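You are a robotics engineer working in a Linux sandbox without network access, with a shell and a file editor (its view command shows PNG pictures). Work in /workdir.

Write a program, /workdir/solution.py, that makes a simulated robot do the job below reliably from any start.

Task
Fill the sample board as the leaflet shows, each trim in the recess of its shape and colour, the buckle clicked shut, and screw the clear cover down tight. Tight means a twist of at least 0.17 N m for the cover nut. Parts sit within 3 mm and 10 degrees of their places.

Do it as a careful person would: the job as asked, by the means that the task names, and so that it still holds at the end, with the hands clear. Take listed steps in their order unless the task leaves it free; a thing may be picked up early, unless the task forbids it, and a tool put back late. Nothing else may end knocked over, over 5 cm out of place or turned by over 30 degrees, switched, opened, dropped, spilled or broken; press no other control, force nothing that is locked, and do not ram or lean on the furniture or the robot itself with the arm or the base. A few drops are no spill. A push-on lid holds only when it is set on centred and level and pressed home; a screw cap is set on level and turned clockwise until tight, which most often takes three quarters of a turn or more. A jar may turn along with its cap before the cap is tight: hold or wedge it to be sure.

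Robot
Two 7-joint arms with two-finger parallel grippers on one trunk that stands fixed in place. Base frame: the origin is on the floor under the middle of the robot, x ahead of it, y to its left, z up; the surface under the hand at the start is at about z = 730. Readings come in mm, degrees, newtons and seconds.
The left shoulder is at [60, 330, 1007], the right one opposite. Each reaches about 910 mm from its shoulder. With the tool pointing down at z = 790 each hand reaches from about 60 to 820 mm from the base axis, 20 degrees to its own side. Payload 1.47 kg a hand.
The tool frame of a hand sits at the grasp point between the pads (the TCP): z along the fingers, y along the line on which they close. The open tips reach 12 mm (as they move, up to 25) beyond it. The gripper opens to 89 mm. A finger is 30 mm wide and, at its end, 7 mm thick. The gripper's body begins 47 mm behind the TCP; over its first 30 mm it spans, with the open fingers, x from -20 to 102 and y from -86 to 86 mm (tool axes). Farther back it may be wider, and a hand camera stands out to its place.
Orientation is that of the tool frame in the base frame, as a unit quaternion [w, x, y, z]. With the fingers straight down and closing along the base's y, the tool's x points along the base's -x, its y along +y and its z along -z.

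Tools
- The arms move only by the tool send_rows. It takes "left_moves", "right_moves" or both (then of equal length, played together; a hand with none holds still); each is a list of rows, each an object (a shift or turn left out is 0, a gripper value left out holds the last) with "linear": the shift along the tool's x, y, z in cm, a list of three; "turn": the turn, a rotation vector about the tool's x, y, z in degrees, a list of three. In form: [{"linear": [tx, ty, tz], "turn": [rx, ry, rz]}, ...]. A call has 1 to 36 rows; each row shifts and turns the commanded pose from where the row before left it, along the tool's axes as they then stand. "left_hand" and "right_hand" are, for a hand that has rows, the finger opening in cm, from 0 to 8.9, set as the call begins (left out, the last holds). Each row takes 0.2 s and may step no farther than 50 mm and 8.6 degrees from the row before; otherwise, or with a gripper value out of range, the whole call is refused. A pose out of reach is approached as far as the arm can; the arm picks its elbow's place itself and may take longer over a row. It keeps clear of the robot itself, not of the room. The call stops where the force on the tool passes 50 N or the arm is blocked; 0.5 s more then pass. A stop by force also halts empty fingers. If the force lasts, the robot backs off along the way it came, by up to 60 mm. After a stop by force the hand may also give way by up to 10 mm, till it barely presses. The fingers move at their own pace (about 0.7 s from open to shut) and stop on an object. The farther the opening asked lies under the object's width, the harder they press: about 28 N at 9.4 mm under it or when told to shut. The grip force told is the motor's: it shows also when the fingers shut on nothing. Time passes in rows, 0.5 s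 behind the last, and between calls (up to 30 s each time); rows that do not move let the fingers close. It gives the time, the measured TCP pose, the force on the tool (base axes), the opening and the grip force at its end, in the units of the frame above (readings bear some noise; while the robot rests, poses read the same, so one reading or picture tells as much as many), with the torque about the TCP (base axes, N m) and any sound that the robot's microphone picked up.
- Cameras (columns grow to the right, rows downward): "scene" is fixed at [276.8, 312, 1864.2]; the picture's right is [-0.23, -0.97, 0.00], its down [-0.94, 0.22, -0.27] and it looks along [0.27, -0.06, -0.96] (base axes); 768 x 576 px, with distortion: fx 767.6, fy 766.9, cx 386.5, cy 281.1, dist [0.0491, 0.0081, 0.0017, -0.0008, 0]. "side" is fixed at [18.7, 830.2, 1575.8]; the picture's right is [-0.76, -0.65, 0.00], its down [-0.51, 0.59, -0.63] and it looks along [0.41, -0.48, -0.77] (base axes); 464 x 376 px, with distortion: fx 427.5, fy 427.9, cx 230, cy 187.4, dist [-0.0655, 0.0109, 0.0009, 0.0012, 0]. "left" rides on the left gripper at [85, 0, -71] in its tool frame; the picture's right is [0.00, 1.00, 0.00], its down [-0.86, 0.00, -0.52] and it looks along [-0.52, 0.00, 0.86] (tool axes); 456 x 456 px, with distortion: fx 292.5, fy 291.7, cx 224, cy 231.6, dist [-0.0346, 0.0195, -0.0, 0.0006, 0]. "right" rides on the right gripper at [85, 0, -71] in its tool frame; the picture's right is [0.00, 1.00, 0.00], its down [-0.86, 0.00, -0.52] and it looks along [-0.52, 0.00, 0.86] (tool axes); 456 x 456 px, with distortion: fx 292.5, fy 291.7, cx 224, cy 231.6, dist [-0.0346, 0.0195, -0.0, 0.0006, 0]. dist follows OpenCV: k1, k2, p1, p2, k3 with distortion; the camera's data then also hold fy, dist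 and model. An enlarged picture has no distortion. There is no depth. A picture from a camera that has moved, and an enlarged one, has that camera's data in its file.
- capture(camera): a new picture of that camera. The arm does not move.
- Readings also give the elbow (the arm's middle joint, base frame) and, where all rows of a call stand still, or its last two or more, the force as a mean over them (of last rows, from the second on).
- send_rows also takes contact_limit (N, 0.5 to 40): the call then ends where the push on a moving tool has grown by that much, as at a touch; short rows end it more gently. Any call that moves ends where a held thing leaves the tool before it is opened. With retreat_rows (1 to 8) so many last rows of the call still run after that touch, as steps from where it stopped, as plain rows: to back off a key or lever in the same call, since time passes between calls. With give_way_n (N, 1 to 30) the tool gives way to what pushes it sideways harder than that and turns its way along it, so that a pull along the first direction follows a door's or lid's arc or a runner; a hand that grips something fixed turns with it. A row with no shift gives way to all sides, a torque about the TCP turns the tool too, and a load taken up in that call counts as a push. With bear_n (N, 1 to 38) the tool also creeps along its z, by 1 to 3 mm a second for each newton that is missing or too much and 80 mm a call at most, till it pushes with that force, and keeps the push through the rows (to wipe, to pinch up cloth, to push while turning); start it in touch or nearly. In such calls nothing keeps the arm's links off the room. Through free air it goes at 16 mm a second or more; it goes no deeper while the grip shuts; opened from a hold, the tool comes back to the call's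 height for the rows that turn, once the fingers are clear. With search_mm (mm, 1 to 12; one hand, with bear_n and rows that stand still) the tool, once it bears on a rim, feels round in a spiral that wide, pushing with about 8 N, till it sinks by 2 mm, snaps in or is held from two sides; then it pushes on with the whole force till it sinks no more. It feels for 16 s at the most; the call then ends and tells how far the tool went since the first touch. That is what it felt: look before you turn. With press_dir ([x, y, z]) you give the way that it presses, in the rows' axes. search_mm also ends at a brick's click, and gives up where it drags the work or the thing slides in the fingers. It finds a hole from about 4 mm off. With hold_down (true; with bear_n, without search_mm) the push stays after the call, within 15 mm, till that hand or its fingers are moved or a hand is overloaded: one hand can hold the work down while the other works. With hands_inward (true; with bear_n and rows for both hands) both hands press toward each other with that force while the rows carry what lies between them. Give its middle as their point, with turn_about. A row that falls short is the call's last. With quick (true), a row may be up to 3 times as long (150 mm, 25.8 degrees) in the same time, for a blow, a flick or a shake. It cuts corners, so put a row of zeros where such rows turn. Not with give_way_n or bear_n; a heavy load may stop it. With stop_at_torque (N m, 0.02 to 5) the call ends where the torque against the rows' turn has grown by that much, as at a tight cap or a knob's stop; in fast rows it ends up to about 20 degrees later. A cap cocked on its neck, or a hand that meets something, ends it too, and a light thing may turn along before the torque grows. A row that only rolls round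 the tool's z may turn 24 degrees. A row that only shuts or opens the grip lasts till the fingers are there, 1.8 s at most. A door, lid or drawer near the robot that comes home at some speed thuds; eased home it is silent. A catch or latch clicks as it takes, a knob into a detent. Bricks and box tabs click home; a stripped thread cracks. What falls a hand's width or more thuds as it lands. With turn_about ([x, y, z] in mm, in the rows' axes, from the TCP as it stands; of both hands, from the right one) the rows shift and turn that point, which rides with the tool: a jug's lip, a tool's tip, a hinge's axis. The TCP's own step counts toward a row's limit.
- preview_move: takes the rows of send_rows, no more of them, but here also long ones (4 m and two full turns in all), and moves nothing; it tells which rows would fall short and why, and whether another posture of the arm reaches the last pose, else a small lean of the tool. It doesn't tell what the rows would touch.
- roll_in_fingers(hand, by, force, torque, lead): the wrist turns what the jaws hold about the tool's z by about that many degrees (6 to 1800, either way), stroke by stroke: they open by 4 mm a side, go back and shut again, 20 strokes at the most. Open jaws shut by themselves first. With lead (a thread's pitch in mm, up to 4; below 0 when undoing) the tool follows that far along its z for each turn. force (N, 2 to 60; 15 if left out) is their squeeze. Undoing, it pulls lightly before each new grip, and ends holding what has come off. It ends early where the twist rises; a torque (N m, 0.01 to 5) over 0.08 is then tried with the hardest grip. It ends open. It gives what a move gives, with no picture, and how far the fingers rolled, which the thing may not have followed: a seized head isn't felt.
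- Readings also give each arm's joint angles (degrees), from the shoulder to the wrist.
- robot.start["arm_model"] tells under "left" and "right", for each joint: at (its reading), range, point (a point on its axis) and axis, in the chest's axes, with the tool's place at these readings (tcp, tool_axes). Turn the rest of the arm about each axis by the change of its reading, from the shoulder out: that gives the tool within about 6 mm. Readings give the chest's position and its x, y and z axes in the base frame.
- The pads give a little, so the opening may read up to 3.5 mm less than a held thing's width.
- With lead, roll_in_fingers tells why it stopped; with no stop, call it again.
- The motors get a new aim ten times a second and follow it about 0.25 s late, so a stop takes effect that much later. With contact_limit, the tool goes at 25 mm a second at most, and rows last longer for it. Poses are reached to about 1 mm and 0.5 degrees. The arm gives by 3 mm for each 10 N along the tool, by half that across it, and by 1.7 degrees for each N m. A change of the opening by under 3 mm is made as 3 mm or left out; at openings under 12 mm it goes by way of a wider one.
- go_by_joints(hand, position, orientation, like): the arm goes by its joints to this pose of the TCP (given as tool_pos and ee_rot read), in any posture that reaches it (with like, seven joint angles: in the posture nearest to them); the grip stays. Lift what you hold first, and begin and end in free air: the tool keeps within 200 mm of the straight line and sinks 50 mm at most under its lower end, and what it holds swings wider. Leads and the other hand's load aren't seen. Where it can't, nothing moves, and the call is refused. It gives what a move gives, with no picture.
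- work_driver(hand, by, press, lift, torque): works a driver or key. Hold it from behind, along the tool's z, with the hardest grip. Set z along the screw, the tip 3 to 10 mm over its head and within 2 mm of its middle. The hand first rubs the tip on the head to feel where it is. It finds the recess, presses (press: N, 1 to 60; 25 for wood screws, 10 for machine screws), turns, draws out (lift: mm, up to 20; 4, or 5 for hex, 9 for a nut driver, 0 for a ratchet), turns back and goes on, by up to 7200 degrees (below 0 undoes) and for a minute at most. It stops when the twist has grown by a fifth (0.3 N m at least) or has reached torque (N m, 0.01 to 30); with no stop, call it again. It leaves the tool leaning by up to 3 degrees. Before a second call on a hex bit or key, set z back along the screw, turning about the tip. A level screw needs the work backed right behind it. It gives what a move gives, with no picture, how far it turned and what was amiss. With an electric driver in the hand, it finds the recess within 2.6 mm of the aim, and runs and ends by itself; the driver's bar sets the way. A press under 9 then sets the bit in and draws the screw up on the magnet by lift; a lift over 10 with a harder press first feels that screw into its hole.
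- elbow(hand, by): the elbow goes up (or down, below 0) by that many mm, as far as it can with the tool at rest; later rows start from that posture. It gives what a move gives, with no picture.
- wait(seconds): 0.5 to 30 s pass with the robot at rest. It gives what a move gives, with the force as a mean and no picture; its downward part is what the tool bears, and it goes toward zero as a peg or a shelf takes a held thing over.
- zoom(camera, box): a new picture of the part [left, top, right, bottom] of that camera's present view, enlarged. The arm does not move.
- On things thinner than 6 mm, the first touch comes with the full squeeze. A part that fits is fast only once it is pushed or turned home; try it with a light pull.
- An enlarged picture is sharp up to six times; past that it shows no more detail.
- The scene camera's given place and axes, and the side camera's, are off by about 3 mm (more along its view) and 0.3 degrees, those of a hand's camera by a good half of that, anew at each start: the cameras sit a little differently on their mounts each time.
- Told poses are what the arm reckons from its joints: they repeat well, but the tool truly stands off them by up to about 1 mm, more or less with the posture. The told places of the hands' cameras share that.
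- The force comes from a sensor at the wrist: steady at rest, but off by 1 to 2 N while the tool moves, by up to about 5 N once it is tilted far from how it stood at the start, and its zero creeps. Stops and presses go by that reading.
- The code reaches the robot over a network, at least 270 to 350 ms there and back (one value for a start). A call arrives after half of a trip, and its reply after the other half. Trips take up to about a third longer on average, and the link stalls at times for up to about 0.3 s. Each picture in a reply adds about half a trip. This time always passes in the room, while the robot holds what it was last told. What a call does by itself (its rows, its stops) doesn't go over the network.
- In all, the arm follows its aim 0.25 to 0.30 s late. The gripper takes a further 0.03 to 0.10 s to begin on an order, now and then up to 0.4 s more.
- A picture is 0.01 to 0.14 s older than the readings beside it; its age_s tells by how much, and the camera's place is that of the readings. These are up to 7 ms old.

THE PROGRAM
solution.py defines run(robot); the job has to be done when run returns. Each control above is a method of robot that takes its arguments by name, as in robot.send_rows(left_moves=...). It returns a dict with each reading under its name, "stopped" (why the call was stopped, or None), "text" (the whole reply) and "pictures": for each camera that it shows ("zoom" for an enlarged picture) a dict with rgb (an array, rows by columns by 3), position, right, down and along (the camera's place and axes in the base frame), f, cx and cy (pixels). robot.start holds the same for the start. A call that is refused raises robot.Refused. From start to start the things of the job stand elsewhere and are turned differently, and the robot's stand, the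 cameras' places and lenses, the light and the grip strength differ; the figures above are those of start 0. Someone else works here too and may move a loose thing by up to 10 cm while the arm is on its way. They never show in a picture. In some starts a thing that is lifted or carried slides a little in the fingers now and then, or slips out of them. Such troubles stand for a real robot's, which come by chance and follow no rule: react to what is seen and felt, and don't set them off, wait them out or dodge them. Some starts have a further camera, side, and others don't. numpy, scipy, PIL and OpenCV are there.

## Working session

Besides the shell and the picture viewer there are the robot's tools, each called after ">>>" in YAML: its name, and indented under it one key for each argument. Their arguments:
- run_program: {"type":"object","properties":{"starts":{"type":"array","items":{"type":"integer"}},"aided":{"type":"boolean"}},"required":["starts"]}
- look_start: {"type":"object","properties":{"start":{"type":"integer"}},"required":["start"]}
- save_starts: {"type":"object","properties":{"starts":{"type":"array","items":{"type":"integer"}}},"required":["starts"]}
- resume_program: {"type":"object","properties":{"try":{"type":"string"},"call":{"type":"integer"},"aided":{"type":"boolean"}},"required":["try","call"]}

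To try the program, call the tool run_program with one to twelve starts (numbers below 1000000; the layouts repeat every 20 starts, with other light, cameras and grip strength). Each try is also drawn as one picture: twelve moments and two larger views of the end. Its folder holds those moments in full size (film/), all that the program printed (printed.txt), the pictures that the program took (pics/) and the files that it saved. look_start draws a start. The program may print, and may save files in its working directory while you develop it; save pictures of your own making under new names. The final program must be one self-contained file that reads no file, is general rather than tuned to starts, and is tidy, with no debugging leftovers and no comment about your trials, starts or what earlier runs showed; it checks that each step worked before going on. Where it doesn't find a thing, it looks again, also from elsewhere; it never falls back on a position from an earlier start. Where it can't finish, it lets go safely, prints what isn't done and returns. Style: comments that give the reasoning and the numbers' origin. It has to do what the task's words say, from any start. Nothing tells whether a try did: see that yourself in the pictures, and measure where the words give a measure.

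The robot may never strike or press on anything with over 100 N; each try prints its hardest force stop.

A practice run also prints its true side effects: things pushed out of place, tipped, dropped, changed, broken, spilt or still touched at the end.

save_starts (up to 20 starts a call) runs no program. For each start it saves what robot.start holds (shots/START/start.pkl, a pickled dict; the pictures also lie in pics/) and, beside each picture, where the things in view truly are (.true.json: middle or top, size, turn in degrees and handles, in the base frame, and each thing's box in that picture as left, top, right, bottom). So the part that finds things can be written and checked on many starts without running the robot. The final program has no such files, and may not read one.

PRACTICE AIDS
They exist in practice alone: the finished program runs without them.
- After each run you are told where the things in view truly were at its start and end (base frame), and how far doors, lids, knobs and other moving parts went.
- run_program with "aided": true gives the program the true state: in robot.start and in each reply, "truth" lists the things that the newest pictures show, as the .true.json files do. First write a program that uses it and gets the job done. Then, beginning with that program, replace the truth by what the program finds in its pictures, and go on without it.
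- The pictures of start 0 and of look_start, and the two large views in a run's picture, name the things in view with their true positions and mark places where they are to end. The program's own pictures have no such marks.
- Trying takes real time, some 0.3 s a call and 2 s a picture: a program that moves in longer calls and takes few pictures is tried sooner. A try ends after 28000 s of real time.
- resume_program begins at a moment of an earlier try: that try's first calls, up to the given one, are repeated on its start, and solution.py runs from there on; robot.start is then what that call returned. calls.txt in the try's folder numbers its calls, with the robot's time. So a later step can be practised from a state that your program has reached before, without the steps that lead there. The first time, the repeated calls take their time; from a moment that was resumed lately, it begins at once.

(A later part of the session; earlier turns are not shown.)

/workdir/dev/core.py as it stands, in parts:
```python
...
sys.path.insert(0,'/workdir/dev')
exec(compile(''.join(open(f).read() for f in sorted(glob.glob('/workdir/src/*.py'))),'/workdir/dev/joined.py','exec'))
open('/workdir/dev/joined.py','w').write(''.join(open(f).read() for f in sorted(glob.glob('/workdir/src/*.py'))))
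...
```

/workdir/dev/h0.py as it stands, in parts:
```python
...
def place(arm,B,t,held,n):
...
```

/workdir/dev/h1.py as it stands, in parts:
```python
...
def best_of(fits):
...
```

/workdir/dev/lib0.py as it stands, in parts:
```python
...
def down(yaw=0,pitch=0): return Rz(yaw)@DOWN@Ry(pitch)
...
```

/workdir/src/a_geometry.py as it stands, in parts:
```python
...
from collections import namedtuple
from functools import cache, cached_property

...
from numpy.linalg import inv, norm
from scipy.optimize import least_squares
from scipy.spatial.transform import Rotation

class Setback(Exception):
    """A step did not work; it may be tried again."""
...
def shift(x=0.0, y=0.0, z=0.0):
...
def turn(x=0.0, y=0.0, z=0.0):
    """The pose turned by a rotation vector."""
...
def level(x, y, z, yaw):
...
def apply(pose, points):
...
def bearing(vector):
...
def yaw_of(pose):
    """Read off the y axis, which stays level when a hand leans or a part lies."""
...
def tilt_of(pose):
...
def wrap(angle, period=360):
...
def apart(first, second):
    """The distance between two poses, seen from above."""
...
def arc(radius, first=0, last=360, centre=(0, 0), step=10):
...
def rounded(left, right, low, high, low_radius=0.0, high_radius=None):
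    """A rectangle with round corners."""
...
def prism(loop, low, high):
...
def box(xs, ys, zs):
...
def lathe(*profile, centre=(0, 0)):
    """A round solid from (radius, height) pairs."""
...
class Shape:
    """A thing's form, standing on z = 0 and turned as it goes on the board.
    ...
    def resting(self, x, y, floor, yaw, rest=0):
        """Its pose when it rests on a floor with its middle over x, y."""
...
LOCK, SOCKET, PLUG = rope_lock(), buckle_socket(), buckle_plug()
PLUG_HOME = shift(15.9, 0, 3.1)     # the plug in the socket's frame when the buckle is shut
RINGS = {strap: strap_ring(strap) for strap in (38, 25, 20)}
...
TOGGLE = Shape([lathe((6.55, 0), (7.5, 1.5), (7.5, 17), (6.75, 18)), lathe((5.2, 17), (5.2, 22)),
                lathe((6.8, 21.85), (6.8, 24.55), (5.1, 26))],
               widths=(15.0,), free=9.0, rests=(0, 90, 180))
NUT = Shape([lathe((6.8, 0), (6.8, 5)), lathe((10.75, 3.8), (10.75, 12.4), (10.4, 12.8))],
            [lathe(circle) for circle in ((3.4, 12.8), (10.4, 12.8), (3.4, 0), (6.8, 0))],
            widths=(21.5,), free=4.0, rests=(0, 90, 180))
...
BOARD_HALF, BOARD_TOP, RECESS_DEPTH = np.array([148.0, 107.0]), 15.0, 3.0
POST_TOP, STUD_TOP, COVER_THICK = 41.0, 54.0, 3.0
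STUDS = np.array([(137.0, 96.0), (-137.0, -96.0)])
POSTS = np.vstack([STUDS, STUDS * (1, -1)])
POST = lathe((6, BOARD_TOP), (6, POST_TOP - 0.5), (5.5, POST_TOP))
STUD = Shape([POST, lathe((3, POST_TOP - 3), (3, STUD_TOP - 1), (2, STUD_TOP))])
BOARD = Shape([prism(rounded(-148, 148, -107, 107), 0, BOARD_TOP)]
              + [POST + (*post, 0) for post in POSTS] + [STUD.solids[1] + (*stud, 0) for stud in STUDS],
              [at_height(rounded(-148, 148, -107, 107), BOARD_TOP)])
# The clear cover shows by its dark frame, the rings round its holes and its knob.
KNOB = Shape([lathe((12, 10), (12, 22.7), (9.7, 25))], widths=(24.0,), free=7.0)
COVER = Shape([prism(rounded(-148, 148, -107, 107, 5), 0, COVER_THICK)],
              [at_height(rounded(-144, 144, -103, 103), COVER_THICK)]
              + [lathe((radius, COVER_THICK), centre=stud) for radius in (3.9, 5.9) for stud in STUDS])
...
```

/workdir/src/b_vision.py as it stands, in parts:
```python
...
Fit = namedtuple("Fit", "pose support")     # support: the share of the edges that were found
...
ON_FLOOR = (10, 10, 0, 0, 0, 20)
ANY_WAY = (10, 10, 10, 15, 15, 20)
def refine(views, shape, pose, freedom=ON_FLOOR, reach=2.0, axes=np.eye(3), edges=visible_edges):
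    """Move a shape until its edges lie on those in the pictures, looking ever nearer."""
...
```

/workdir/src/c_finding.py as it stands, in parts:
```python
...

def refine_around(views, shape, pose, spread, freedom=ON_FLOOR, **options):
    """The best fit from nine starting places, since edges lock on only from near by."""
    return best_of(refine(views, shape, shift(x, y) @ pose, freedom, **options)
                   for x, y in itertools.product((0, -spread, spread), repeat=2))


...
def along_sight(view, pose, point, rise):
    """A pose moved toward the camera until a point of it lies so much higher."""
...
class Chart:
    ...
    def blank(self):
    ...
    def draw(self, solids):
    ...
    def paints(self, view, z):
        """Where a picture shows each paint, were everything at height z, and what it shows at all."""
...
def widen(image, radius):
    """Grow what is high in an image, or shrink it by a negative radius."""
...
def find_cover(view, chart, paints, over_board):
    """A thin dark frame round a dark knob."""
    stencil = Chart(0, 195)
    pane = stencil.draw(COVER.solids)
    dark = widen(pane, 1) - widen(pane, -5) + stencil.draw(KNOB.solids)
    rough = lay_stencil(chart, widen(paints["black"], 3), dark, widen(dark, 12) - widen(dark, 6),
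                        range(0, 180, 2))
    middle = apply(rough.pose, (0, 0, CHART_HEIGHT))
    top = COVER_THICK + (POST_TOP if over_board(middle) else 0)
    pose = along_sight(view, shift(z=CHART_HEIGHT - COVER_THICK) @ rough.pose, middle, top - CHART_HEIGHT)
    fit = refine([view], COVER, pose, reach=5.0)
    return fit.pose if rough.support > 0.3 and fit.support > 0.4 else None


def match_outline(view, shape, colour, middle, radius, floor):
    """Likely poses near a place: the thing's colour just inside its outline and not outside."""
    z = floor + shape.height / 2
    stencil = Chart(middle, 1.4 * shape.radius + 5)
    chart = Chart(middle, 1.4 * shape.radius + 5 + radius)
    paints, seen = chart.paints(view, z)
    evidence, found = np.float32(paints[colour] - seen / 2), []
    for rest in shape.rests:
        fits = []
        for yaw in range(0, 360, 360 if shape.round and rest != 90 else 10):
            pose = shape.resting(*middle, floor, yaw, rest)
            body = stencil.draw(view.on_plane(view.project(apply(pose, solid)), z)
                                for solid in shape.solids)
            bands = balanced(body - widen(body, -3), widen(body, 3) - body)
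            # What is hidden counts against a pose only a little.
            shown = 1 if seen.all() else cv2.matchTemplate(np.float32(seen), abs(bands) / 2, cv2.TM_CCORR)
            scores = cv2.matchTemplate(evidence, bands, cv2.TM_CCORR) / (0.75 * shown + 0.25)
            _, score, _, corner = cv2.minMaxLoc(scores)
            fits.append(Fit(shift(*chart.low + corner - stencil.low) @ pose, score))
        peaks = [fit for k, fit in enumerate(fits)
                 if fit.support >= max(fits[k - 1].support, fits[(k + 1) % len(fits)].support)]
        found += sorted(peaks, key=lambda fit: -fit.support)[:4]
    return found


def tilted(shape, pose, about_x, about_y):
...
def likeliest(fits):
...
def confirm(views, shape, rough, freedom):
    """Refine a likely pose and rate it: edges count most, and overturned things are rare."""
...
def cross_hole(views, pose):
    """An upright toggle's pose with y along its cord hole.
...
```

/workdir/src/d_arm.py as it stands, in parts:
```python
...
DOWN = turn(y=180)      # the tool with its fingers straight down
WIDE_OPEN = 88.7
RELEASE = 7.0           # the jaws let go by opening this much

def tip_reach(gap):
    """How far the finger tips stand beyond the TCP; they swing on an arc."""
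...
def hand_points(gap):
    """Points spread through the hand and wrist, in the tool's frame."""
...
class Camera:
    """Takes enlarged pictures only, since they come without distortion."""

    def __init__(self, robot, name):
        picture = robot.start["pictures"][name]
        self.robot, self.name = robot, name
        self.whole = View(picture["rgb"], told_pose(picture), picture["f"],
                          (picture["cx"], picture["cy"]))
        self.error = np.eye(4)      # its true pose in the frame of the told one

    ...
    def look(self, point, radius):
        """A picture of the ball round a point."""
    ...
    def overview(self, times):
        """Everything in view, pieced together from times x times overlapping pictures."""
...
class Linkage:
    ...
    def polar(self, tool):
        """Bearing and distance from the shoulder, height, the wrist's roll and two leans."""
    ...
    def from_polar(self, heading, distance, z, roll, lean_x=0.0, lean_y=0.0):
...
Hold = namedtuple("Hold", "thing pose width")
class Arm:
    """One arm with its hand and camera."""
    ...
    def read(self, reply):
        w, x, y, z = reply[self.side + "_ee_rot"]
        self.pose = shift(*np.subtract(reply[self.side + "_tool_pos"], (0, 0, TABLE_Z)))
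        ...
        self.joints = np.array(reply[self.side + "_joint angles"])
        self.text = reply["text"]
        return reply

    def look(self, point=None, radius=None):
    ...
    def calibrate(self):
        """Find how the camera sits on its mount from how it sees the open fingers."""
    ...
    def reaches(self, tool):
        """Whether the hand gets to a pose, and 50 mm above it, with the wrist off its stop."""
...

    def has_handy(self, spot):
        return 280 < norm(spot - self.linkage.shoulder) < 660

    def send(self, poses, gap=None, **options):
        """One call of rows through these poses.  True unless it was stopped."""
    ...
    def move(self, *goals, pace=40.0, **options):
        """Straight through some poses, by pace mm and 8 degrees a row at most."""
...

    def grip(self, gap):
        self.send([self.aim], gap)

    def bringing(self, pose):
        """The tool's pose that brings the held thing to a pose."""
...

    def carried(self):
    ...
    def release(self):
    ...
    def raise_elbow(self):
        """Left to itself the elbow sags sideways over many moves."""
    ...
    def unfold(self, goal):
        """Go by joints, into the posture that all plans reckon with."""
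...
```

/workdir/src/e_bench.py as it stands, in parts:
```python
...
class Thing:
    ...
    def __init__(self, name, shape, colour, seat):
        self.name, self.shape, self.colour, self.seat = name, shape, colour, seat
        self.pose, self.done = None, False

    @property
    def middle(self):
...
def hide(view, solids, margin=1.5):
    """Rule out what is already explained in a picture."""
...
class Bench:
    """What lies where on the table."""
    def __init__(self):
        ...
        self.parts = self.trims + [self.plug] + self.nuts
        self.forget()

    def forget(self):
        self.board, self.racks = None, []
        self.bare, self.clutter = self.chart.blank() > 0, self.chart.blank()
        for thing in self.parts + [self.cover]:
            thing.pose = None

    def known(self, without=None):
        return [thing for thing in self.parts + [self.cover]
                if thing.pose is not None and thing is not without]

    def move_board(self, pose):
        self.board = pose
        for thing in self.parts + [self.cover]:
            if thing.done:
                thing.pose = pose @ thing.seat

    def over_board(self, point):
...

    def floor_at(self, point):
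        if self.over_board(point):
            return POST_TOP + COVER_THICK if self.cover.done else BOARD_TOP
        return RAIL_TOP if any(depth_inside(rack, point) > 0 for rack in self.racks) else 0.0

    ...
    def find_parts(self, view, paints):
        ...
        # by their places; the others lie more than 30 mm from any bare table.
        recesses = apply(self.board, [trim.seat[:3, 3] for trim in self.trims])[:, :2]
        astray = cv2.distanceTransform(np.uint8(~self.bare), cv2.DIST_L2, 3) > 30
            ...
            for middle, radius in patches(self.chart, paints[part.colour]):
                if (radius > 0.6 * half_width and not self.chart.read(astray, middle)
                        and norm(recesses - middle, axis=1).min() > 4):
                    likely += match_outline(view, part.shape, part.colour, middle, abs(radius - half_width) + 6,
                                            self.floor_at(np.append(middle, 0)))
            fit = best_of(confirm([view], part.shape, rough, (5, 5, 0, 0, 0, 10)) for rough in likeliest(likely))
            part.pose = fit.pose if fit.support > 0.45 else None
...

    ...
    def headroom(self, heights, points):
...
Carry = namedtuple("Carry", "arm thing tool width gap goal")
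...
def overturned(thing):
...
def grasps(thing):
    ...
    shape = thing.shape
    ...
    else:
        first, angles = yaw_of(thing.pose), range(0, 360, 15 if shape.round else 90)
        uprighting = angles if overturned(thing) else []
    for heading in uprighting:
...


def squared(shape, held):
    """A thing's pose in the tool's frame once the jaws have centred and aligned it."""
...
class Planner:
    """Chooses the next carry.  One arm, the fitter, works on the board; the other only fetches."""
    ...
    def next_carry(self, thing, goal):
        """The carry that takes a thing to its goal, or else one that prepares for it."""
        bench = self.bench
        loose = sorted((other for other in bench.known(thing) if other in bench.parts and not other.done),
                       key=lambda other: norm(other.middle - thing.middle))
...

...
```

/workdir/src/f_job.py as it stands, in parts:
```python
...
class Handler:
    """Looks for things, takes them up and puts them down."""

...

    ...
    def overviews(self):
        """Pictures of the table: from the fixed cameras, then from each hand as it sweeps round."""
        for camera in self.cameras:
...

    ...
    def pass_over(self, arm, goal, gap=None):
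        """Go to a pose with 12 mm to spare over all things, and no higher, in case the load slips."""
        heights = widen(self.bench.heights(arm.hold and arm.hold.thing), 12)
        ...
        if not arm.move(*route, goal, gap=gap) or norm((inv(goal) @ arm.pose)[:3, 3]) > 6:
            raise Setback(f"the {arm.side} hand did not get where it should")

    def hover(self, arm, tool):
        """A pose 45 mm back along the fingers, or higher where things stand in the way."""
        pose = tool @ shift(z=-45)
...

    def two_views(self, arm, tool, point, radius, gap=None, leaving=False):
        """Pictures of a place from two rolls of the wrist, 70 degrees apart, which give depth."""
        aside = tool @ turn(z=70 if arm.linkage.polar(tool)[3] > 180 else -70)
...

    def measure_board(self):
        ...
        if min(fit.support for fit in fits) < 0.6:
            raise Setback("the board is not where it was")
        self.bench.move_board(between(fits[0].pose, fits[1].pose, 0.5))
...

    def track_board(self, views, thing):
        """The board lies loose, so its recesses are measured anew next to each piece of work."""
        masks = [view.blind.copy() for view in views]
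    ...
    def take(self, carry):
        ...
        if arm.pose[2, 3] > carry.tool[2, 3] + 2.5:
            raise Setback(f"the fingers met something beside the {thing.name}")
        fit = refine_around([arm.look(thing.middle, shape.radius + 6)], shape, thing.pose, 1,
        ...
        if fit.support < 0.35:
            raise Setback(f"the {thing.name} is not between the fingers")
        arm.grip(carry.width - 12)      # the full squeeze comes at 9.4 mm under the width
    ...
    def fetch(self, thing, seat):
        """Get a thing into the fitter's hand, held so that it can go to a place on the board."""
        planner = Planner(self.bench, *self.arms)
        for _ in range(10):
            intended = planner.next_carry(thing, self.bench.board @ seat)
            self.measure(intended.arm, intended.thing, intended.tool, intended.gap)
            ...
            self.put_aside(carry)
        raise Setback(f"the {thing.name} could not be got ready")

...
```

View /workdir/dev/v.png

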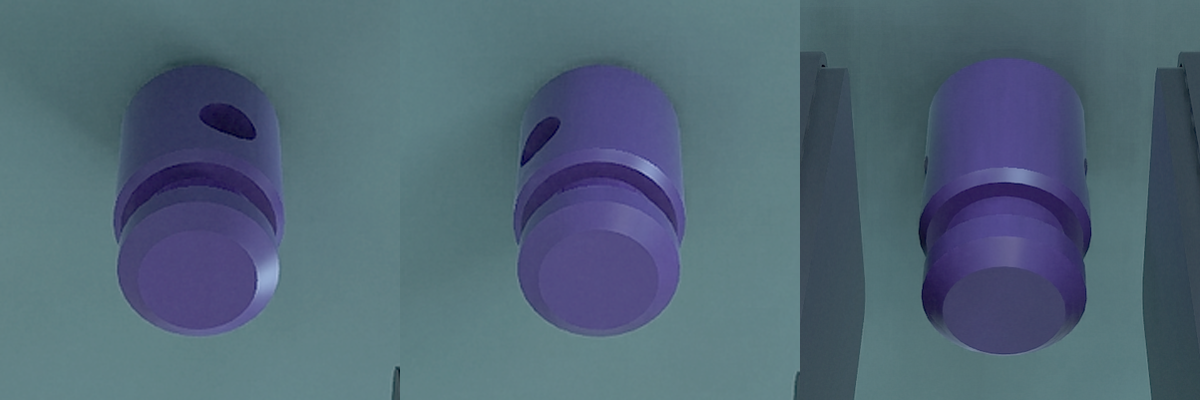

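```bash
cd /workdir && python3 - <<'E'
import re
def sub(path, old, new):
    s=open(path).read(); assert s.count(old)==1,(path,old,s.count(old)); open(path,'w').write(s.replace(old,new))
A,B,C,D,E_='src/a_geometry.py','src/b_vision.py','src/c_finding.py','src/d_arm.py','src/e_bench.py'
sub(A,"from scipy.optimize import least_squares\n","")
sub(A,'''POST = lathe((6, BOARD_TOP), (6, POST_TOP - 0.5), (5.5, POST_TOP))
STUD = Shape([POST, lathe((3, POST_TOP - 3), (3, STUD_TOP - 1), (2, STUD_TOP))])
BOARD = Shape([prism(rounded(-148, 148, -107, 107), 0, BOARD_TOP)]
              + [POST + (*post, 0) for post in POSTS] + [STUD.solids[1] + (*stud, 0) for stud in STUDS],
''','''POST = lathe((6, BOARD_TOP), (6, POST_TOP - 0.5), (5.5, POST_TOP))
STUD = Shape([lathe((3, 0), (3, 12), (2, 13))], [lathe((2, 13))])      # stands on its post
BOARD = Shape([prism(rounded(-148, 148, -107, 107), 0, BOARD_TOP)]
              + [POST + (*post, 0) for post in POSTS] + [STUD.points + (*stud, POST_TOP) for stud in STUDS],
''')
sub(A,"POST_TOP, STUD_TOP, COVER_THICK = 41.0, 54.0, 3.0","POST_TOP, COVER_THICK = 41.0, 3.0")
sub(A,'''COVER = Shape([prism(rounded(-148, 148, -107, 107, 5), 0, COVER_THICK)],
''','''PANE = box(np.linspace(-146, 146, 20), np.linspace(-105, 105, 15), (0,))    # tells what it would touch
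COVER = Shape([np.vstack([prism(rounded(-148, 148, -107, 107, 5), 0, COVER_THICK), PANE])],
''')
sub(C,'''def refine_around(''','''def plainer(plain, odd):
    """The fit with fewer liberties, unless the other is clearly better."""
    return odd if odd.support > plain.support + 0.06 else plain


def refine_around(''')
sub(C,"def match_outline(view, shape, colour, middle, radius, floor):","def match_outline(view, shape, colour, middle, radius, floor, not_at=()):")
sub(C,'''    evidence, found = np.float32(paints[colour] - seen / 2), []
''','''    evidence, found = np.float32(paints[colour] - seen / 2), []
    rim = len(stencil.places) // 2
    barred = chart.draw(arc(7, centre=place[:2]) for place in not_at)[rim:-rim, rim:-rim]
''')
sub(C,"cv2.minMaxLoc(scores)","cv2.minMaxLoc(scores - barred)")
sub(C,'''    fit = refine([view], COVER, pose, reach=5.0)
''','''    fit = plainer(*(refine([view], COVER, pose, freedom, 5.0) for freedom in (ON_FLOOR, ANY_WAY)))
''')
sub(D,'''    def grip(self, gap):
''','''    def roll(self, angle, pace=20.0, **options):
        """Turn about the fingers' axis, clockwise as seen from above."""
        count = int(abs(angle) / pace - 0.01) + 1
        return self.send([self.aim @ turn(z=angle * k / count) for k in range(1, count + 1)], **options)

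    def grip(self, gap):
''')
sub(D,'''    def bringing(self, pose):''','''    def has_hold(self):
        """Pads that give read up to 3.5 mm short; empty jaws close by 12 mm more."""
        return self.hold is not None and abs(self.gap - self.hold.width) < 4

    def bringing(self, pose):''')
sub(E_,'''        self.pose, self.done = None, False
''','''        self.pose = None
        self.placed = False     # it is on its seat and goes along with the board
        self.done = False       # and is clicked shut or screwed tight, if it has to be
        self.not_at = []        # where a close look did not find it
        self.setbacks = 0

    def lose(self):
        """Give up the place where it was thought to be."""
        self.not_at.append(self.middle)
        self.pose, self.placed, self.done = None, False, False
        raise Setback(f"the {self.name} is not where it was")
''')
sub(E_,'''        self.forget()

    def forget(self):
        self.board, self.racks = None, []
        self.bare, self.clutter = self.chart.blank() > 0, self.chart.blank()
        for thing in self.parts + [self.cover]:
            thing.pose = None
''','''        self.board, self.racks = None, []
        self.bare, self.clutter = self.chart.blank() > 0, self.chart.blank()

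    def recheck(self, view):
        """Forget all that a picture does not show in its old place."""
        def stays(shape, pose):
            return refine([view], shape, pose, (0.3, 0.3, 0, 0, 0, 0.3), 1.0).support > 0.6

        self.racks, self.bare = [], self.chart.blank() > 0
        if self.board is not None and not stays(BOARD, self.board):
            self.board = None
        for thing in self.known():
            if not thing.placed and not stays(thing.shape, thing.pose):
                thing.pose = None
''')
sub(E_,'''            if thing.done:
                thing.pose = pose @ thing.seat''','''            if thing.placed:
                thing.pose = pose @ thing.seat''')
sub(E_,"if self.cover.done else","if self.cover.placed else")
sub(E_,"recesses = apply(self.board, [trim.seat[:3, 3] for trim in self.trims])[:, :2]","recesses = [apply(self.board, trim.seat[:3, 3]) for trim in self.trims]")
sub(E_,'''                if (radius > 0.6 * half_width and not self.chart.read(astray, middle)
                        and norm(recesses - middle, axis=1).min() > 4):
                    likely += match_outline(view, part.shape, part.colour, middle, abs(radius - half_width) + 6,
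                                            self.floor_at(np.append(middle, 0)))
''','''                if radius > 0.6 * half_width and not self.chart.read(astray, middle):
                    likely += match_outline(view, part.shape, part.colour, middle, abs(radius - half_width) + 6,
                                            self.floor_at(np.append(middle, 0)), recesses + part.not_at)
''')
sub(E_,"and not other.done),","and not other.placed),")
sub(E_,'''        first, angles = yaw_of(thing.pose), range(0, 360, 15 if shape.round else 90)
''','''        first = yaw_of(thing.pose)
        angles = range(0, 360, 15 if shape.round else 180 if shape is PLUG else 90)
''')
E
git init -q . 2>/dev/null; rm src/f_job.py
cat > src/f_handler.py <<'E'


# ---------------------------------------------------------------- handling

class Handler:
    """Looks for things, takes them up and puts them down."""

    def __init__(self, robot):
        self.arms = [Arm(robot, side) for side in ("left", "right")]
        self.cameras = [Camera(robot, name) for name in ("scene", "side")
                        if name in robot.start["pictures"]]
        self.bench = Bench()
        self.ready = False

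    @property
    def fitter(self):
        return self.arms[0]

    def get_ready(self):
        for arm in self.arms:
            plain = arm.calibrate() > 0.85
            arm.unfold(arm.rest)
            if not plain:
                arm.calibrate()     # now against another background
        self.survey()
        self.arms.sort(key=lambda arm: norm(self.bench.board[:2, 3] - arm.linkage.shoulder))
        # The board, measured by the hand, shows how far the scene camera's told pose is off.
        scene, as_told = self.cameras[0], self.bench.board
        self.measure_board()
        scene.error = inv(scene.whole.pose) @ self.bench.board @ inv(as_told) @ scene.whole.pose @ scene.error
        for thing in self.bench.known():
            thing.pose = None
        self.ready = True

    def overviews(self):
        """Pictures of the table: from the fixed cameras, then from each hand as it sweeps round."""
        for camera in self.cameras:
            yield camera.overview(3)
        for arm in self.arms:
            inward = -np.sign(arm.linkage.shoulder[1])
            for heading, distance in ((-20, 400), (15, 330), (50, 400), (35, 580), (5, 560)):
                self.travel(arm, arm.linkage.from_polar(inward * heading, distance, 230, 180), WIDE_OPEN)
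                yield arm.look()

    def survey(self, wanted=None):
        """See what has moved, and go on looking until the board and a wanted thing are found."""
        bench = self.bench
        self.stand_back()
        for count, view in enumerate(self.overviews()):
            if count == 0:
                bench.recheck(view)
            bench.survey(view)
            if bench.board is None:
                continue
            if wanted in bench.trims and wanted.pose is None:
                # From afar, a trim in its own recess looks much like the picture printed there.
                seat = bench.board @ wanted.seat
                if all(norm((place - seat[:3, 3])[:2]) > 3 for place in wanted.not_at):
                    wanted.pose = seat
            if wanted is None or wanted.pose is not None:
                return
        if bench.board is None:
            raise Setback("the board is nowhere to be seen")
        wanted.not_at.clear()
        raise Setback(f"the {wanted.name} is nowhere to be seen")

    def stand_back(self, but=None):
        for arm in self.arms:
            if arm is not but and apart(arm.aim, arm.rest) > 10:
                self.pass_over(arm, arm.rest)

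    def travel(self, arm, goal, gap=None):
        self.stand_back(but=arm)
        self.pass_over(arm, goal, gap)
        arm.raise_elbow()

    def pass_over(self, arm, goal, gap=None):
        """Go to a pose with 12 mm to spare over all things, and no higher, in case the load slips."""
        heights = widen(self.bench.heights(arm.hold and arm.hold.thing), 12)
        outline = np.vstack([hand_points(round(arm.gap)), hand_points(round(gap or arm.gap))])
        if arm.hold:
            outline = np.vstack([outline, apply(arm.hold.pose, arm.hold.thing.shape.points)])
        route = arm.route(arm.aim, goal)
        # Each stretch is tried at five places, and both its ends rise to what it needs.
        needs = np.array([max(pose[2, 3] + 12 - self.bench.headroom(heights, apply(pose, outline))
                              for pose in (between(first, last, share) for share in np.linspace(0, 1, 5)))
                          for first, last in zip(route, route[1:])])
        needs = np.maximum(np.r_[needs[0], needs], np.r_[needs, needs[-1]])
        arch = np.minimum(np.maximum.accumulate(needs), np.maximum.accumulate(needs[::-1])[::-1])
        route = [shift(z=max(z - pose[2, 3], 0)) @ pose for pose, z in zip(route, arch)]
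        if gap is not None and route[0][2, 3] > arm.aim[2, 3] + 8:
            arm.move(route.pop(0))      # the fingers must not move while they are down among things
        if not arm.move(*route, goal, gap=gap) or norm((inv(goal) @ arm.pose)[:3, 3]) > 6:
            self.feel_hold(arm)
            raise Setback(f"the {arm.side} hand did not get where it should")

    def hover(self, arm, tool):
        """A pose 45 mm back along the fingers, or higher where things stand in the way."""
        pose = tool @ shift(z=-45)
        room = self.bench.headroom(widen(self.bench.heights(), 10), apply(pose, hand_points(round(arm.gap))))
        return shift(z=max(8 - room, 0)) @ pose

    def two_views(self, arm, tool, point, radius, gap=None, leaving=False):
        """Pictures of a place from two rolls of the wrist, 70 degrees apart, which give depth."""
        aside = tool @ turn(z=70 if arm.linkage.polar(tool)[3] > 180 else -70)
        views = []
        for pose in (tool, aside) if leaving else (aside, tool):
            self.travel(arm, self.hover(arm, pose), gap)
            views.append(arm.look(point, radius))
        return views

    def wide_views(self, pose, height):
        """Pictures of a large thing from two opposite sides, in which the camera's tilt cancels."""
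        arm, views = self.fitter, []
        for roll in (270, 90) if arm.linkage.polar(arm.aim)[3] > 180 else (90, 270):
            self.travel(arm, arm.over(pose, height, roll), WIDE_OPEN)
            views.append(arm.look())
        return views

    def measure_board(self):
        board = shift(z=-self.bench.board[2, 3]) @ self.bench.board
        views = self.wide_views(board, 190)
        fits = [refine_around([view], BOARD, board, 6, (9, 9, 1, 0, 0, 3), reach=4.0) for view in views]
        if min(fit.support for fit in fits) < 0.55:
            raise Setback("the board is not where it was")
        self.bench.move_board(between(fits[0].pose, fits[1].pose, 0.5))
        return views

    def track_board(self, views):
        """The board lies loose, so its recesses are measured anew next to each piece of work."""
        masks = [view.blind.copy() for view in views]
        solids = [solid for part in self.bench.known(self.bench.cover) for solid in part.solids]
        if self.fitter.hold:
            solids += [apply(self.fitter.carried(), solid) for solid in self.fitter.hold.thing.shape.solids]
        for view in views:
            hide(view, solids, 0.3)
        fit = refine_around(views, BOARD, self.bench.board, 3, (3, 3, 0.3 * len(views), 0, 0, 1),
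                            reach=1.5, edges=recess_edges)
        for view, mask in zip(views, masks):
            view.blind = mask
        if fit.support < 0.45:
            raise Setback("the board is not where it was")
        self.bench.move_board(fit.pose)

    def locate(self, views, thing):
        """Find a thing's exact pose in two pictures, near where it is thought to lie."""
        shape = thing.shape
        for view in views:
            hide(view, [solid for other in self.bench.known(thing) for solid in other.solids
                        if other.top > thing.middle[2] and other in self.bench.parts])
        first, second = (likeliest(match_outline(view, shape, thing.colour, thing.middle[:2], 14, thing.floor))
                         for view in views)
        likely = [Fit(thing.pose, 0.5)]
        if first and second:
            # Its height is where the lines of sight to its middle cross.
            points = [apply(best_of(fits).pose, shape.middle) for fits in (first, second)]
            slopes = [(view.pose[:3, 3] - point) / (view.pose[2, 3] - point[2]) for view, point in zip(views, points)]
            rise = np.linalg.lstsq(np.c_[slopes[0], -slopes[1]], points[1] - points[0], rcond=None)[0][1]
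            likely += [Fit(along_sight(views[1], fit.pose, points[1], rise), fit.support) for fit in second]
        fit = best_of(confirm(views, shape, rough, (5, 5, 5, 0, 0, 10)) for rough in likely)
        if fit.support < 0.8:
            tilts = [(0, 0)] if fit.support > 0.6 else [(0, 0), (15, 0), (-15, 0), (0, 15), (0, -15)]
            leaning = (Fit(tilted(shape, rough.pose, *tilt), rough.support) for rough in likely for tilt in tilts)
            fit = plainer(fit, best_of(confirm(views, shape, rough, ANY_WAY) for rough in leaning))
        if fit.support < 0.5:
            thing.lose()
        thing.pose = fit.pose
        if shape is TOGGLE and not overturned(thing):
            thing.pose = cross_hole(views, thing.pose)

    def take(self, carry):
        arm, thing = carry.arm, carry.thing
        shape = KNOB if thing.shape is COVER else thing.shape
        height = np.ptp(apply(thing.pose, shape.points)[:, 2])
        self.travel(arm, shift(z=height + 8) @ carry.tool, carry.gap)
        arm.move(carry.tool, pace=4, contact_limit=4)
        if arm.pose[2, 3] > carry.tool[2, 3] + 2.5:
            raise Setback(f"the fingers met something beside the {thing.name}")
        view = arm.look(apply(thing.pose, shape.middle), shape.radius + 6)
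        fit = refine_around([view], shape, thing.pose, 1, (3, 3, 0.2, 0, 0, 0 if shape.round else 3), reach=1.0)
        if fit.support < 0.35:
            raise Setback(f"the {thing.name} is not between the fingers")
        arm.grip(carry.width - SQUEEZE)
        arm.hold = Hold(thing, squared(shape, inv(arm.pose) @ fit.pose), carry.width)
        thing.not_at.clear()
        arm.rise(15, pace=8)
        self.feel_hold(arm)

    def feel_hold(self, arm):
        if arm.hold and not arm.has_hold():
            raise Setback(f"the {arm.hold.thing.name} has slipped")

    def see_hold(self, arm):
        """Measure how the held thing sits.  Unless it has slid, it is off only along the pads."""
        shape, axes = arm.hold.thing.shape, arm.pose[:3, :3]
        if shape is COVER:
            fit = refine([arm.look()], COVER, arm.carried(), (2, 0.3, 3, 3, 6, 3), 4.0, axes)
        else:
            view, spin = arm.look(apply(arm.carried(), shape.middle), shape.radius + 8), 0 if shape.round else 3
            view.blind[:] = False
            fit = best_of(refine([view], shape, arm.pose @ shift(x) @ arm.hold.pose,
                                 (3, 1, 0.05, 0.5, 0.3, spin), 1.0, axes) for x in (0, -1, 1))
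            if fit.support < 0.7 or apart(fit.pose, arm.carried()) > 1:
                slid = (tilted(shape, arm.pose @ shift(x, 0, 1) @ arm.hold.pose, *swivel * axes[:2, 1])
                        for x, swivel in itertools.product((0, -3, 3), (0, -10, 10)))
                fit = plainer(fit, best_of(refine([view], shape, pose, (3, 1, 2, 5, 10, spin), 1.5, axes)
                                           for pose in slid))
        self.feel_hold(arm)
        if fit.support < 0.4:
            raise Setback(f"the {arm.hold.thing.name} has slid in the fingers")
        arm.hold = arm.hold._replace(pose=inv(arm.pose) @ fit.pose)

    def lower(self, arm, pose, above=6.0, push=3.0):
        """Bring the held thing down to a pose, the last few mm slowly; tell how high it stops."""
        if arm.aim[2, 3] < arm.bringing(pose)[2, 3] + above - 1:
            arm.rise(2.5)
        arm.move(shift(z=above) @ arm.bringing(pose), pace=5, contact_limit=6)
        self.feel_hold(arm)
        arm.move(shift(z=-2.5) @ arm.bringing(pose), pace=1, contact_limit=push)
        self.feel_hold(arm)
        return arm.carried()[2, 3] - pose[2, 3]

    def put_aside(self, carry):
        arm = carry.arm
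        self.travel(arm, shift(z=15) @ arm.bringing(carry.goal))
        self.lower(arm, carry.goal)
        arm.release()
        arm.rise(30)
        rest = 90 * round(tilt_of(carry.goal) / 90)
        carry.thing.pose = carry.thing.shape.resting(
            *carry.thing.middle[:2], 0, bearing(carry.goal[:3, 2]) if rest else yaw_of(carry.goal), rest)

    def fetch(self, thing, seat):
        """Get a thing into the fitter's hand, held so that it can go to a place on the board.

        Gives that place, turned half round if this suits the wrist better and looks the same.
        """
        planner = Planner(self.bench, *self.arms)
        for _ in range(10):
            plan = planner.next_carry(thing, self.bench.board @ seat)
            self.locate(self.two_views(plan.arm, plan.tool, plan.thing.middle,
                                       plan.thing.shape.radius + 20, plan.gap), plan.thing)
            carry = planner.next_carry(thing, self.bench.board @ seat)
            if (carry.arm, carry.thing) != (plan.arm, plan.thing):
                continue    # each hand grasps only what its own camera has measured
            self.take(carry)
            if self.bench.over_board(carry.goal[:3, 3]):
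                return inv(self.bench.board) @ carry.goal
            self.put_aside(carry)
        raise Setback(f"the {thing.name} could not be got ready")

    def empty_hands(self):
        """Put what a hand still holds back where it came from."""
        for arm in self.arms:
            if arm.hold is None:
                continue
            thing = arm.hold.thing
            if arm.gap > arm.hold.width - SQUEEZE + 3:
                with suppress(Setback):
                    self.pass_over(arm, shift(z=20) @ arm.bringing(thing.pose))
                    arm.rise(-25, pace=2, contact_limit=3)
                arm.grip(arm.gap + RELEASE)
            arm.hold = thing.pose = None
E
cat > src/g_job.py <<'E'


# ---------------------------------------------------------------- the job

TRIES = 8           # setbacks after which a thing is given up
TIGHT = 0.19        # N m: the 0.17 that is asked, and 0.02 for the sensor's noise
AROUND = ((0, 0), (0, 0), (1, 0), (-1, 0), (0, 1), (0, -1))     # twice as aimed, then to each side


def sits_home(shape, off):
    """Whether a trim is down in its recess.  On the rim, one side at least lies 3 mm too high."""
    return (norm(off[:2, 3]) < 2 and abs(wrap(yaw_of(off), 180 if shape.round else 360)) < 6
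            and apply(off, shape.points * (1, 1, 0))[:, 2].max() < 1.5 and tilt_of(off) < 6)


def fit_in_recess(views, shape, seat):
    freedom = (3, 3, 2, 6, 6, 0 if shape.round else 6)
    return best_of(refine(views, shape, shift(z=z) @ seat, freedom, 1.5, edges=proud_edges) for z in (0, 2))


class Job(Handler):
    """The leaflet's steps.  Each one checks its own result and raises Setback if it is wanting."""

    def __init__(self, robot):
        super().__init__(robot)
        bench = self.bench
        self.troubles = (Setback, robot.Refused)
        # For each thing, its step and what has to be done before it.
        self.steps = {trim: (self.seat_trim, []) for trim in bench.trims}
        self.steps[bench.plug] = self.shut_buckle, [bench.socket]
        self.steps[bench.cover] = self.lay_cover, bench.trims + [bench.plug]
        self.steps.update({nut: (self.screw_down, [bench.cover]) for nut in bench.nuts})

    def next_thing(self):
        for thing, (_, before) in self.steps.items():
            if not thing.done and thing.setbacks < TRIES and all(other.done for other in before):
                return thing
        return None

    def work(self):
        upset = True
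        while thing := self.next_thing():
            try:
                if not self.ready:
                    self.get_ready()
                if upset or thing.pose is None:
                    self.empty_hands()
                    self.survey(thing)
                self.steps[thing][0](thing)
                thing.done, upset = True, False
            except self.troubles as trouble:
                print(f"Setback with the {thing.name}: {trouble}.")
                thing.setbacks, upset = thing.setbacks + 1, True

    def finish(self):
        for tidy_up in (self.empty_hands, self.stand_back):
            with suppress(*self.troubles):
                tidy_up()
        undone = [thing.name for thing in self.steps if not thing.done]
        print(f"Not done: {', '.join(undone)}." if undone else "The board is filled and its cover is tight.")

    # ---- trims

    def is_seated(self, trim, tool=None):
        """Look closely at a trim that is in its recess or on it."""
        arm, bench = self.fitter, self.bench
        trim.pose = bench.board @ trim.seat
        views = self.two_views(arm, arm.over(trim.pose, 30) if tool is None else tool, trim.middle, 60,
                               60 if tool is None else None, leaving=True)
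        self.track_board(views)
        seat = bench.board @ trim.seat
        fit = fit_in_recess(views, trim.shape, seat)
        if fit.support > 0.62:
            trim.pose = cross_hole(views, fit.pose) if trim.shape is TOGGLE else fit.pose
        else:
            self.locate(views, trim)
        trim.placed = trim.done = sits_home(trim.shape, inv(seat) @ trim.pose)
        return trim.done

    def bring_over(self, seat, height):
        """Hold a thing over a place on the board and measure both from there, so that errors cancel."""
        arm = self.fitter
        self.travel(arm, shift(z=height) @ arm.bringing(self.bench.board @ seat))
        self.track_board([arm.look(apply(self.bench.board @ seat, (0, 0, 3)), 70)])
        self.see_hold(arm)

    def seat_trim(self, trim):
        arm, bench = self.fitter, self.bench
        self.uncover()
        if apart(trim.pose, bench.board @ trim.seat) < 3 and self.is_seated(trim):
            return
        for _ in range(4):
            trim.seat = self.fetch(trim, trim.seat)
            self.bring_over(trim.seat, 18)
            for nudge in 0.7 * np.array(AROUND):
                # The hand gives way by about 1 mm after a touch; the rim is 3 mm up.
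                if self.lower(arm, bench.board @ trim.seat @ shift(*nudge)) < 1.7:
                    break
            arm.release()
            if self.is_seated(trim, arm.aim):
                return
        raise Setback("it does not go into its recess")

    def check_trims(self):
        """Later work may have disturbed a trim: look over them all, and closer where in doubt."""
        bench = self.bench
        views, doubtful = self.measure_board(), []
        for trim in bench.trims:
            fit = fit_in_recess(views, trim.shape, trim.pose)
            if fit.support < 0.55 or not sits_home(trim.shape, inv(trim.pose) @ fit.pose):
                doubtful.append(trim)
        for trim in doubtful:
            trim.placed = trim.done = False
            self.seat_trim(trim)
        if doubtful:
            self.measure_board()

    # ---- the buckle

    def plug_offset(self):
        """How far the plug's middle stands from the socket's, as measured."""
        arm, socket, plug = self.fitter, self.bench.socket, self.bench.plug
        buckle = socket.pose @ shift(15, 0, 5)
        views = self.two_views(arm, arm.over(buckle, 25, arm.linkage.polar(arm.aim)[3]), buckle[:3, 3], 60, 70, True)
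        self.track_board(views)
        found = fit_in_recess(views, SOCKET, socket.pose)
        for view in views:
            hide(view, [apply(found.pose, SOCKET.points)], 0.3)
        fit = best_of(refine(views, PLUG, found.pose @ shift(out) @ PLUG_HOME, (3, 1, 0.3, 0, 0, 3), 1.5,
                             found.pose[:3, :3]) for out in range(0, 32, 2))
        if min(found.support, fit.support) < 0.5:
            plug.lose()
        plug.pose = fit.pose
        return (inv(found.pose) @ fit.pose)[0, 3]

    def start_plug(self, plug):
        """Lay the plug before the mouth, where the board sets its height, and slide it in."""
        arm, bench = self.fitter, self.bench
        before = bench.socket.seat @ shift(SOCKET_HALF + PLUG_HALF + 3, 0, RECESS_DEPTH)
        self.fetch(plug, before)
        self.bring_over(before, 18)
        self.lower(arm, bench.board @ before, above=12)
        arm.release()
        # The edges of the half-shut fingers push its head; the prongs start to bend 2.5 mm from home.
        behind = bench.board @ before @ shift(PLUG_HALF + 15.5 + 4, 0, 2.5 + tip_reach(14))
        tool = self.squarely(behind, (0, 180))
        self.travel(arm, shift(z=12) @ tool, 14)
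        if not arm.move(tool, pace=4, contact_limit=4):
            raise Setback("the fingers met something behind the plug")
        arm.move(shift(*-behind[:3, 0] * (4 + apart(before, plug.seat) - 2.5)) @ tool, pace=3, contact_limit=3)
        plug.pose, plug.placed = bench.board @ plug.seat, True

    def squarely(self, pose, yaws):
        """The hand straight down at a pose, at the one of two yaws that is easiest on the wrist."""
        return min((pose @ turn(z=yaw) @ DOWN for yaw in yaws),
                   key=lambda tool: abs(self.fitter.linkage.polar(tool)[3] - 180))

    def shut_buckle(self, plug):
        """A push would slide the light board away, so the jaws squeeze the buckle end to end."""
        arm, socket = self.fitter, self.bench.socket
        if not plug.placed:
            self.start_plug(plug)
        length = self.plug_offset() + SOCKET_HALF + PLUG_HALF
        shut = PLUG_HOME[0, 3] + SOCKET_HALF + PLUG_HALF
        if length > WIDE_OPEN - 6:
            plug.placed = False
            raise Setback("it did not enter the socket")

        def astride(gap):
            """The finger at the socket's tail stays in place as the gap shrinks."""
            return self.squarely(socket.pose @ shift(gap / 2 - SOCKET_HALF, 0, RECESS_DEPTH + 2 + tip_reach(gap)),
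                                 (90, -90))

        self.travel(arm, shift(z=20) @ astride(length), length + 8)
        if not arm.move(astride(length), pace=3, contact_limit=5):
            raise Setback("the fingers met something beside the buckle")
        for gap in np.arange(length, shut, -3):
            arm.move(astride(gap), gap=gap)
        arm.move(astride(shut), gap=shut - SQUEEZE)
        arm.send([arm.aim] * 3)
        squeezed = arm.gap
        arm.grip(length + 8)
        if self.plug_offset() > PLUG_HOME[0, 3] + 1 or squeezed > shut + 0.6:
            raise Setback("the buckle did not click")
        self.is_seated(socket)

    # ---- the cover

    def measure_cover(self):
        cover = self.bench.cover
        views = self.wide_views(cover.pose, 160)
        fit = plainer(*(refine_around(views, COVER, cover.pose, 6, freedom, reach=5.0)
                        for freedom in ((9, 9, 9, 0, 0, 5), ANY_WAY)))
        if fit.support < 0.5:
            cover.lose()
        cover.pose = fit.pose

    def carry_cover(self, goal):
        """Bring the cover 20 mm over a pose, or over its half turn, which looks the same; gives which."""
        arm, cover, width = self.fitter, self.bench.cover, KNOB.widths[0]
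        self.measure_cover()
        # With the hand along the cover, its camera sees three sides of the frame.
        grasp = shift(z=KNOB.free + tip_reach(width)) @ DOWN
        ways = [(cover.pose @ turn(z=first), goal @ turn(z=last))
                for first, last in itertools.product((0, 180), repeat=2)]
        ways = [way for way in ways if all(arm.reaches(pose @ grasp) for pose in way)]
        if not ways:
            raise Setback("the hand cannot get at the cover's knob")

        def swing(way):
            heading, _, _, roll = (arm.linkage.polar(way[1] @ grasp) - arm.linkage.polar(way[0] @ grasp))[:4]
            return abs(heading + roll)

        cover.pose, goal = min(ways, key=swing)
        self.take(Carry(arm, cover, cover.pose @ grasp, width, width + 16, goal))
        self.travel(arm, shift(z=20) @ arm.bringing(goal))
        self.see_hold(arm)
        return goal

    def uncover(self):
        """A cover that has slipped onto the board goes back while there is work under it."""
        bench, arm = self.bench, self.fitter
        if bench.cover_came_from is not None and bench.covered():
            self.lower(arm, self.carry_cover(bench.cover_came_from))
            arm.release()

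    def lay_cover(self, cover):
        arm, bench = self.fitter, self.bench
        if not bench.covered():
            bench.cover_came_from = cover.pose
        self.check_trims()
        goal = self.carry_cover(bench.board @ cover.seat)
        # The studs' chamfers catch the holes from 1.9 mm off, which a turn of 0.65 degrees uses up.
        nudges = [shift(*nudge) for nudge in 1.5 * np.array(AROUND)] + [turn(z=0.6), turn(z=-0.6)]
        for nudge in nudges:
            if self.lower(arm, goal @ nudge, above=STUD.height + 3) < 3:
                break
            arm.move(shift(z=20) @ arm.bringing(goal), pace=8)
            self.see_hold(arm)
        else:
            raise Setback("its holes do not find the studs")
        arm.release()
        self.measure_cover()
        off = inv(goal) @ cover.pose
        if norm(off[:2, 3]) > 4 or off[2, 3] > 3.5 or tilt_of(off) > 1.2:
            raise Setback("it does not lie on the posts")
        cover.placed = True

    # ---- the nuts

    def set_on_stud(self, nut):
        arm, bench = self.fitter, self.bench
        seat = self.fetch(nut, nut.seat)
        stud = bench.board @ seat @ shift(z=-COVER_THICK)
        self.travel(arm, arm.bringing(stud @ shift(z=STUD.height + 22)))
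        fit = refine_around([arm.look(apply(stud, STUD.middle), 20)], STUD, stud, 1.5, (3, 3, 0.3, 0, 0, 0), reach=1.0)
        if fit.support < 0.45:
            raise Setback("its stud is not where it was")
        self.see_hold(arm)
        thread = fit.pose @ shift(z=THREAD_START)
        for nudge in 1.2 * np.array(AROUND):
            if self.lower(arm, thread @ shift(*nudge), STUD.height - THREAD_START + 3, push=6) < 3:
                break
        else:
            raise Setback("it does not go over its stud")
        arm.rise(-3, pace=1, contact_limit=6)
        arm.release()
        nut.placed = True

    def free_rolls(self, nut):
        """The longest range of the wrist's roll over a nut in which the hand meets nothing."""
        arm, heights = self.fitter, widen(self.bench.heights(nut), 5)

        def is_free(roll):
            hand = apply(arm.over(nut.pose, NUT_GRIP, roll), hand_points(32))
            return self.bench.headroom(heights, hand) > 0

        runs = [list(rolls) for free, rolls in itertools.groupby(range(335, 34, -10), is_free) if free]
        if max(map(len, runs), default=0) < 9:
            raise Setback("there is no room to turn it")
        return max(runs, key=len)

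    def grip_nut(self, nut, roll):
        """Wind the open hand back, measure the nut and grip it on its axis.

        Gives the twist that the mere grip puts on it.
        """
        arm, views = self.fitter, []
        for stop in (roll - 70, roll):
            arm.roll(arm.linkage.polar(arm.aim)[3] - stop)
            views.append(arm.look(nut.middle, 22))
        fit = best_of(refine(views, NUT, shift(z=z) @ level(*nut.pose[:3, 3], 0), (3, 3, 3, 0, 0, 0))
                      for z in (0, -2, 2, 4))
        if fit.support < 0.5:
            nut.lose()
        nut.pose = fit.pose
        arm.move(arm.over(nut.pose, NUT_GRIP, roll))
        at_rest = arm.moment[2]
        arm.grip(NUT.widths[0] - SQUEEZE)
        return arm.moment[2] - at_rest

    def turn_nut(self, angle, pace, torque):
        """Turn the gripped nut and let go; True if the twist rose by that torque on the way."""
        arm = self.fitter
        resisted = not arm.roll(angle, pace, stop_at_torque=float(torque)) and "torque" in arm.stopped
        arm.grip(32)
        return resisted

    def screw_down(self, nut):
        arm = self.fitter
        if not nut.placed:
            self.set_on_stud(nut)
        first, *_, last = self.free_rolls(nut)
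        around = arm.over(nut.pose, NUT_GRIP, np.clip(arm.linkage.polar(arm.aim)[3], last, first))
        if apart(arm.aim, around) > 10 or abs(wrap(yaw_of(arm.aim) - yaw_of(around))) > 10:
            self.travel(arm, shift(z=20) @ around, 32)
        if not arm.move(around, pace=4, gap=32, contact_limit=5):
            raise Setback("the fingers met something beside it")
        seat = self.bench.board @ nut.seat
        # From the thread's start it is 5.5 turns down to the cover.
        for _ in range(10 * 360 // (first - last)):
            self.grip_nut(nut, first)
            height = nut.pose[2, 3] - seat[2, 3]
            if height > 4:
                arm.rise(-1.2)      # about 4 N, for the thread to take
            # Running free, it takes under 0.04 N m.
            if not self.turn_nut(first - last, 20, 0.08):
                continue
            if height > 2.5:
                print(f"The {nut.name} binds too early; turning it back.")
                self.grip_nut(nut, last + 70)
                self.turn_nut(last + 70 - first, 20, 0.3)
                continue
            # The pads slip on the knurl near 0.26 N m, which keeps the thread from harm.
            self.grip_nut(nut, first)
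            self.turn_nut(80, 4, 0.3)
            if self.turn_nut(60, 2, max(TIGHT - self.grip_nut(nut, first), 0.05)):
                return
        raise Setback("it does not come tight")


def run(robot):
    job = Job(robot)
    try:
        job.work()
    finally:
        job.finish()
E
python3 - <<'E'
def sub(path, old, new):
    s=open(path).read(); assert s.count(old)==1,(path,old,s.count(old)); open(path,'w').write(s.replace(old,new))
A,B,C,D,E_='/workdir/src/a_geometry.py','/workdir/src/b_vision.py','/workdir/src/c_finding.py','/workdir/src/d_arm.py','/workdir/src/e_bench.py'
sub(A,"from functools import","from contextlib import suppress\nfrom functools import")
sub(A,"PLUG_HOME = ","SOCKET_HALF, PLUG_HALF = SOCKET.widths[1] / 2, PLUG.widths[1] / 2\nPLUG_HOME = ")
sub(A,"BOARD = Shape(","THREAD_START = 8.4      # how high over the post a nut rests before it is turned\nBOARD = Shape(")
sub(D,"RELEASE = 7.0 ","SQUEEZE = 12.0          # the full grip comes at 9.4 mm under a thing's width\nRELEASE = 7.0 ")
sub(D,'''        self.text = reply["text"]
''','''        self.stopped = reply.get("stopped")
''')
sub(D,'''    def has_handy(self''','''    def over(self, pose, height, roll=180):
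        """The tool straight down, so high over a pose."""
        heading, distance, z = self.linkage.polar(shift(*pose[:3, 3]) @ DOWN)[:3]
        return self.linkage.from_polar(heading, distance, z + height, roll)

    def has_handy(self''')
sub(E_,'''        self.board, self.racks = None, []
        self.bare, self.clutter''','''        self.board, self.racks, self.cover_came_from = None, [], None
        self.bare, self.clutter''')
sub(E_,'''    def floor_at(self''','''    def covered(self):
        return self.cover.pose is not None and any(map(self.over_board, apply(self.cover.pose, PANE)))

    def floor_at(self''')
sub('/workdir/src/g_job.py',"AROUND = (","NUT_GRIP = 6 + tip_reach(NUT.widths[0])     # the TCP over a nut's foot, with the tips on its knurl\nAROUND = (")
E
cat > dev/sub.py <<'E'
def sub(path, old, new):
    s=open(path).read(); assert s.count(old)==1,(path,old,s.count(old)); open(path,'w').write(s.replace(old,new))
A,B,C,D,E,F,G=['/workdir/src/'+n+'.py' for n in 'a_geometry b_vision c_finding d_arm e_bench f_handler g_job'.split()]
H='/workdir/dev/h1.py'
E
rm -rf .git; python3 --version
```

```text
Python 3.13.15
```

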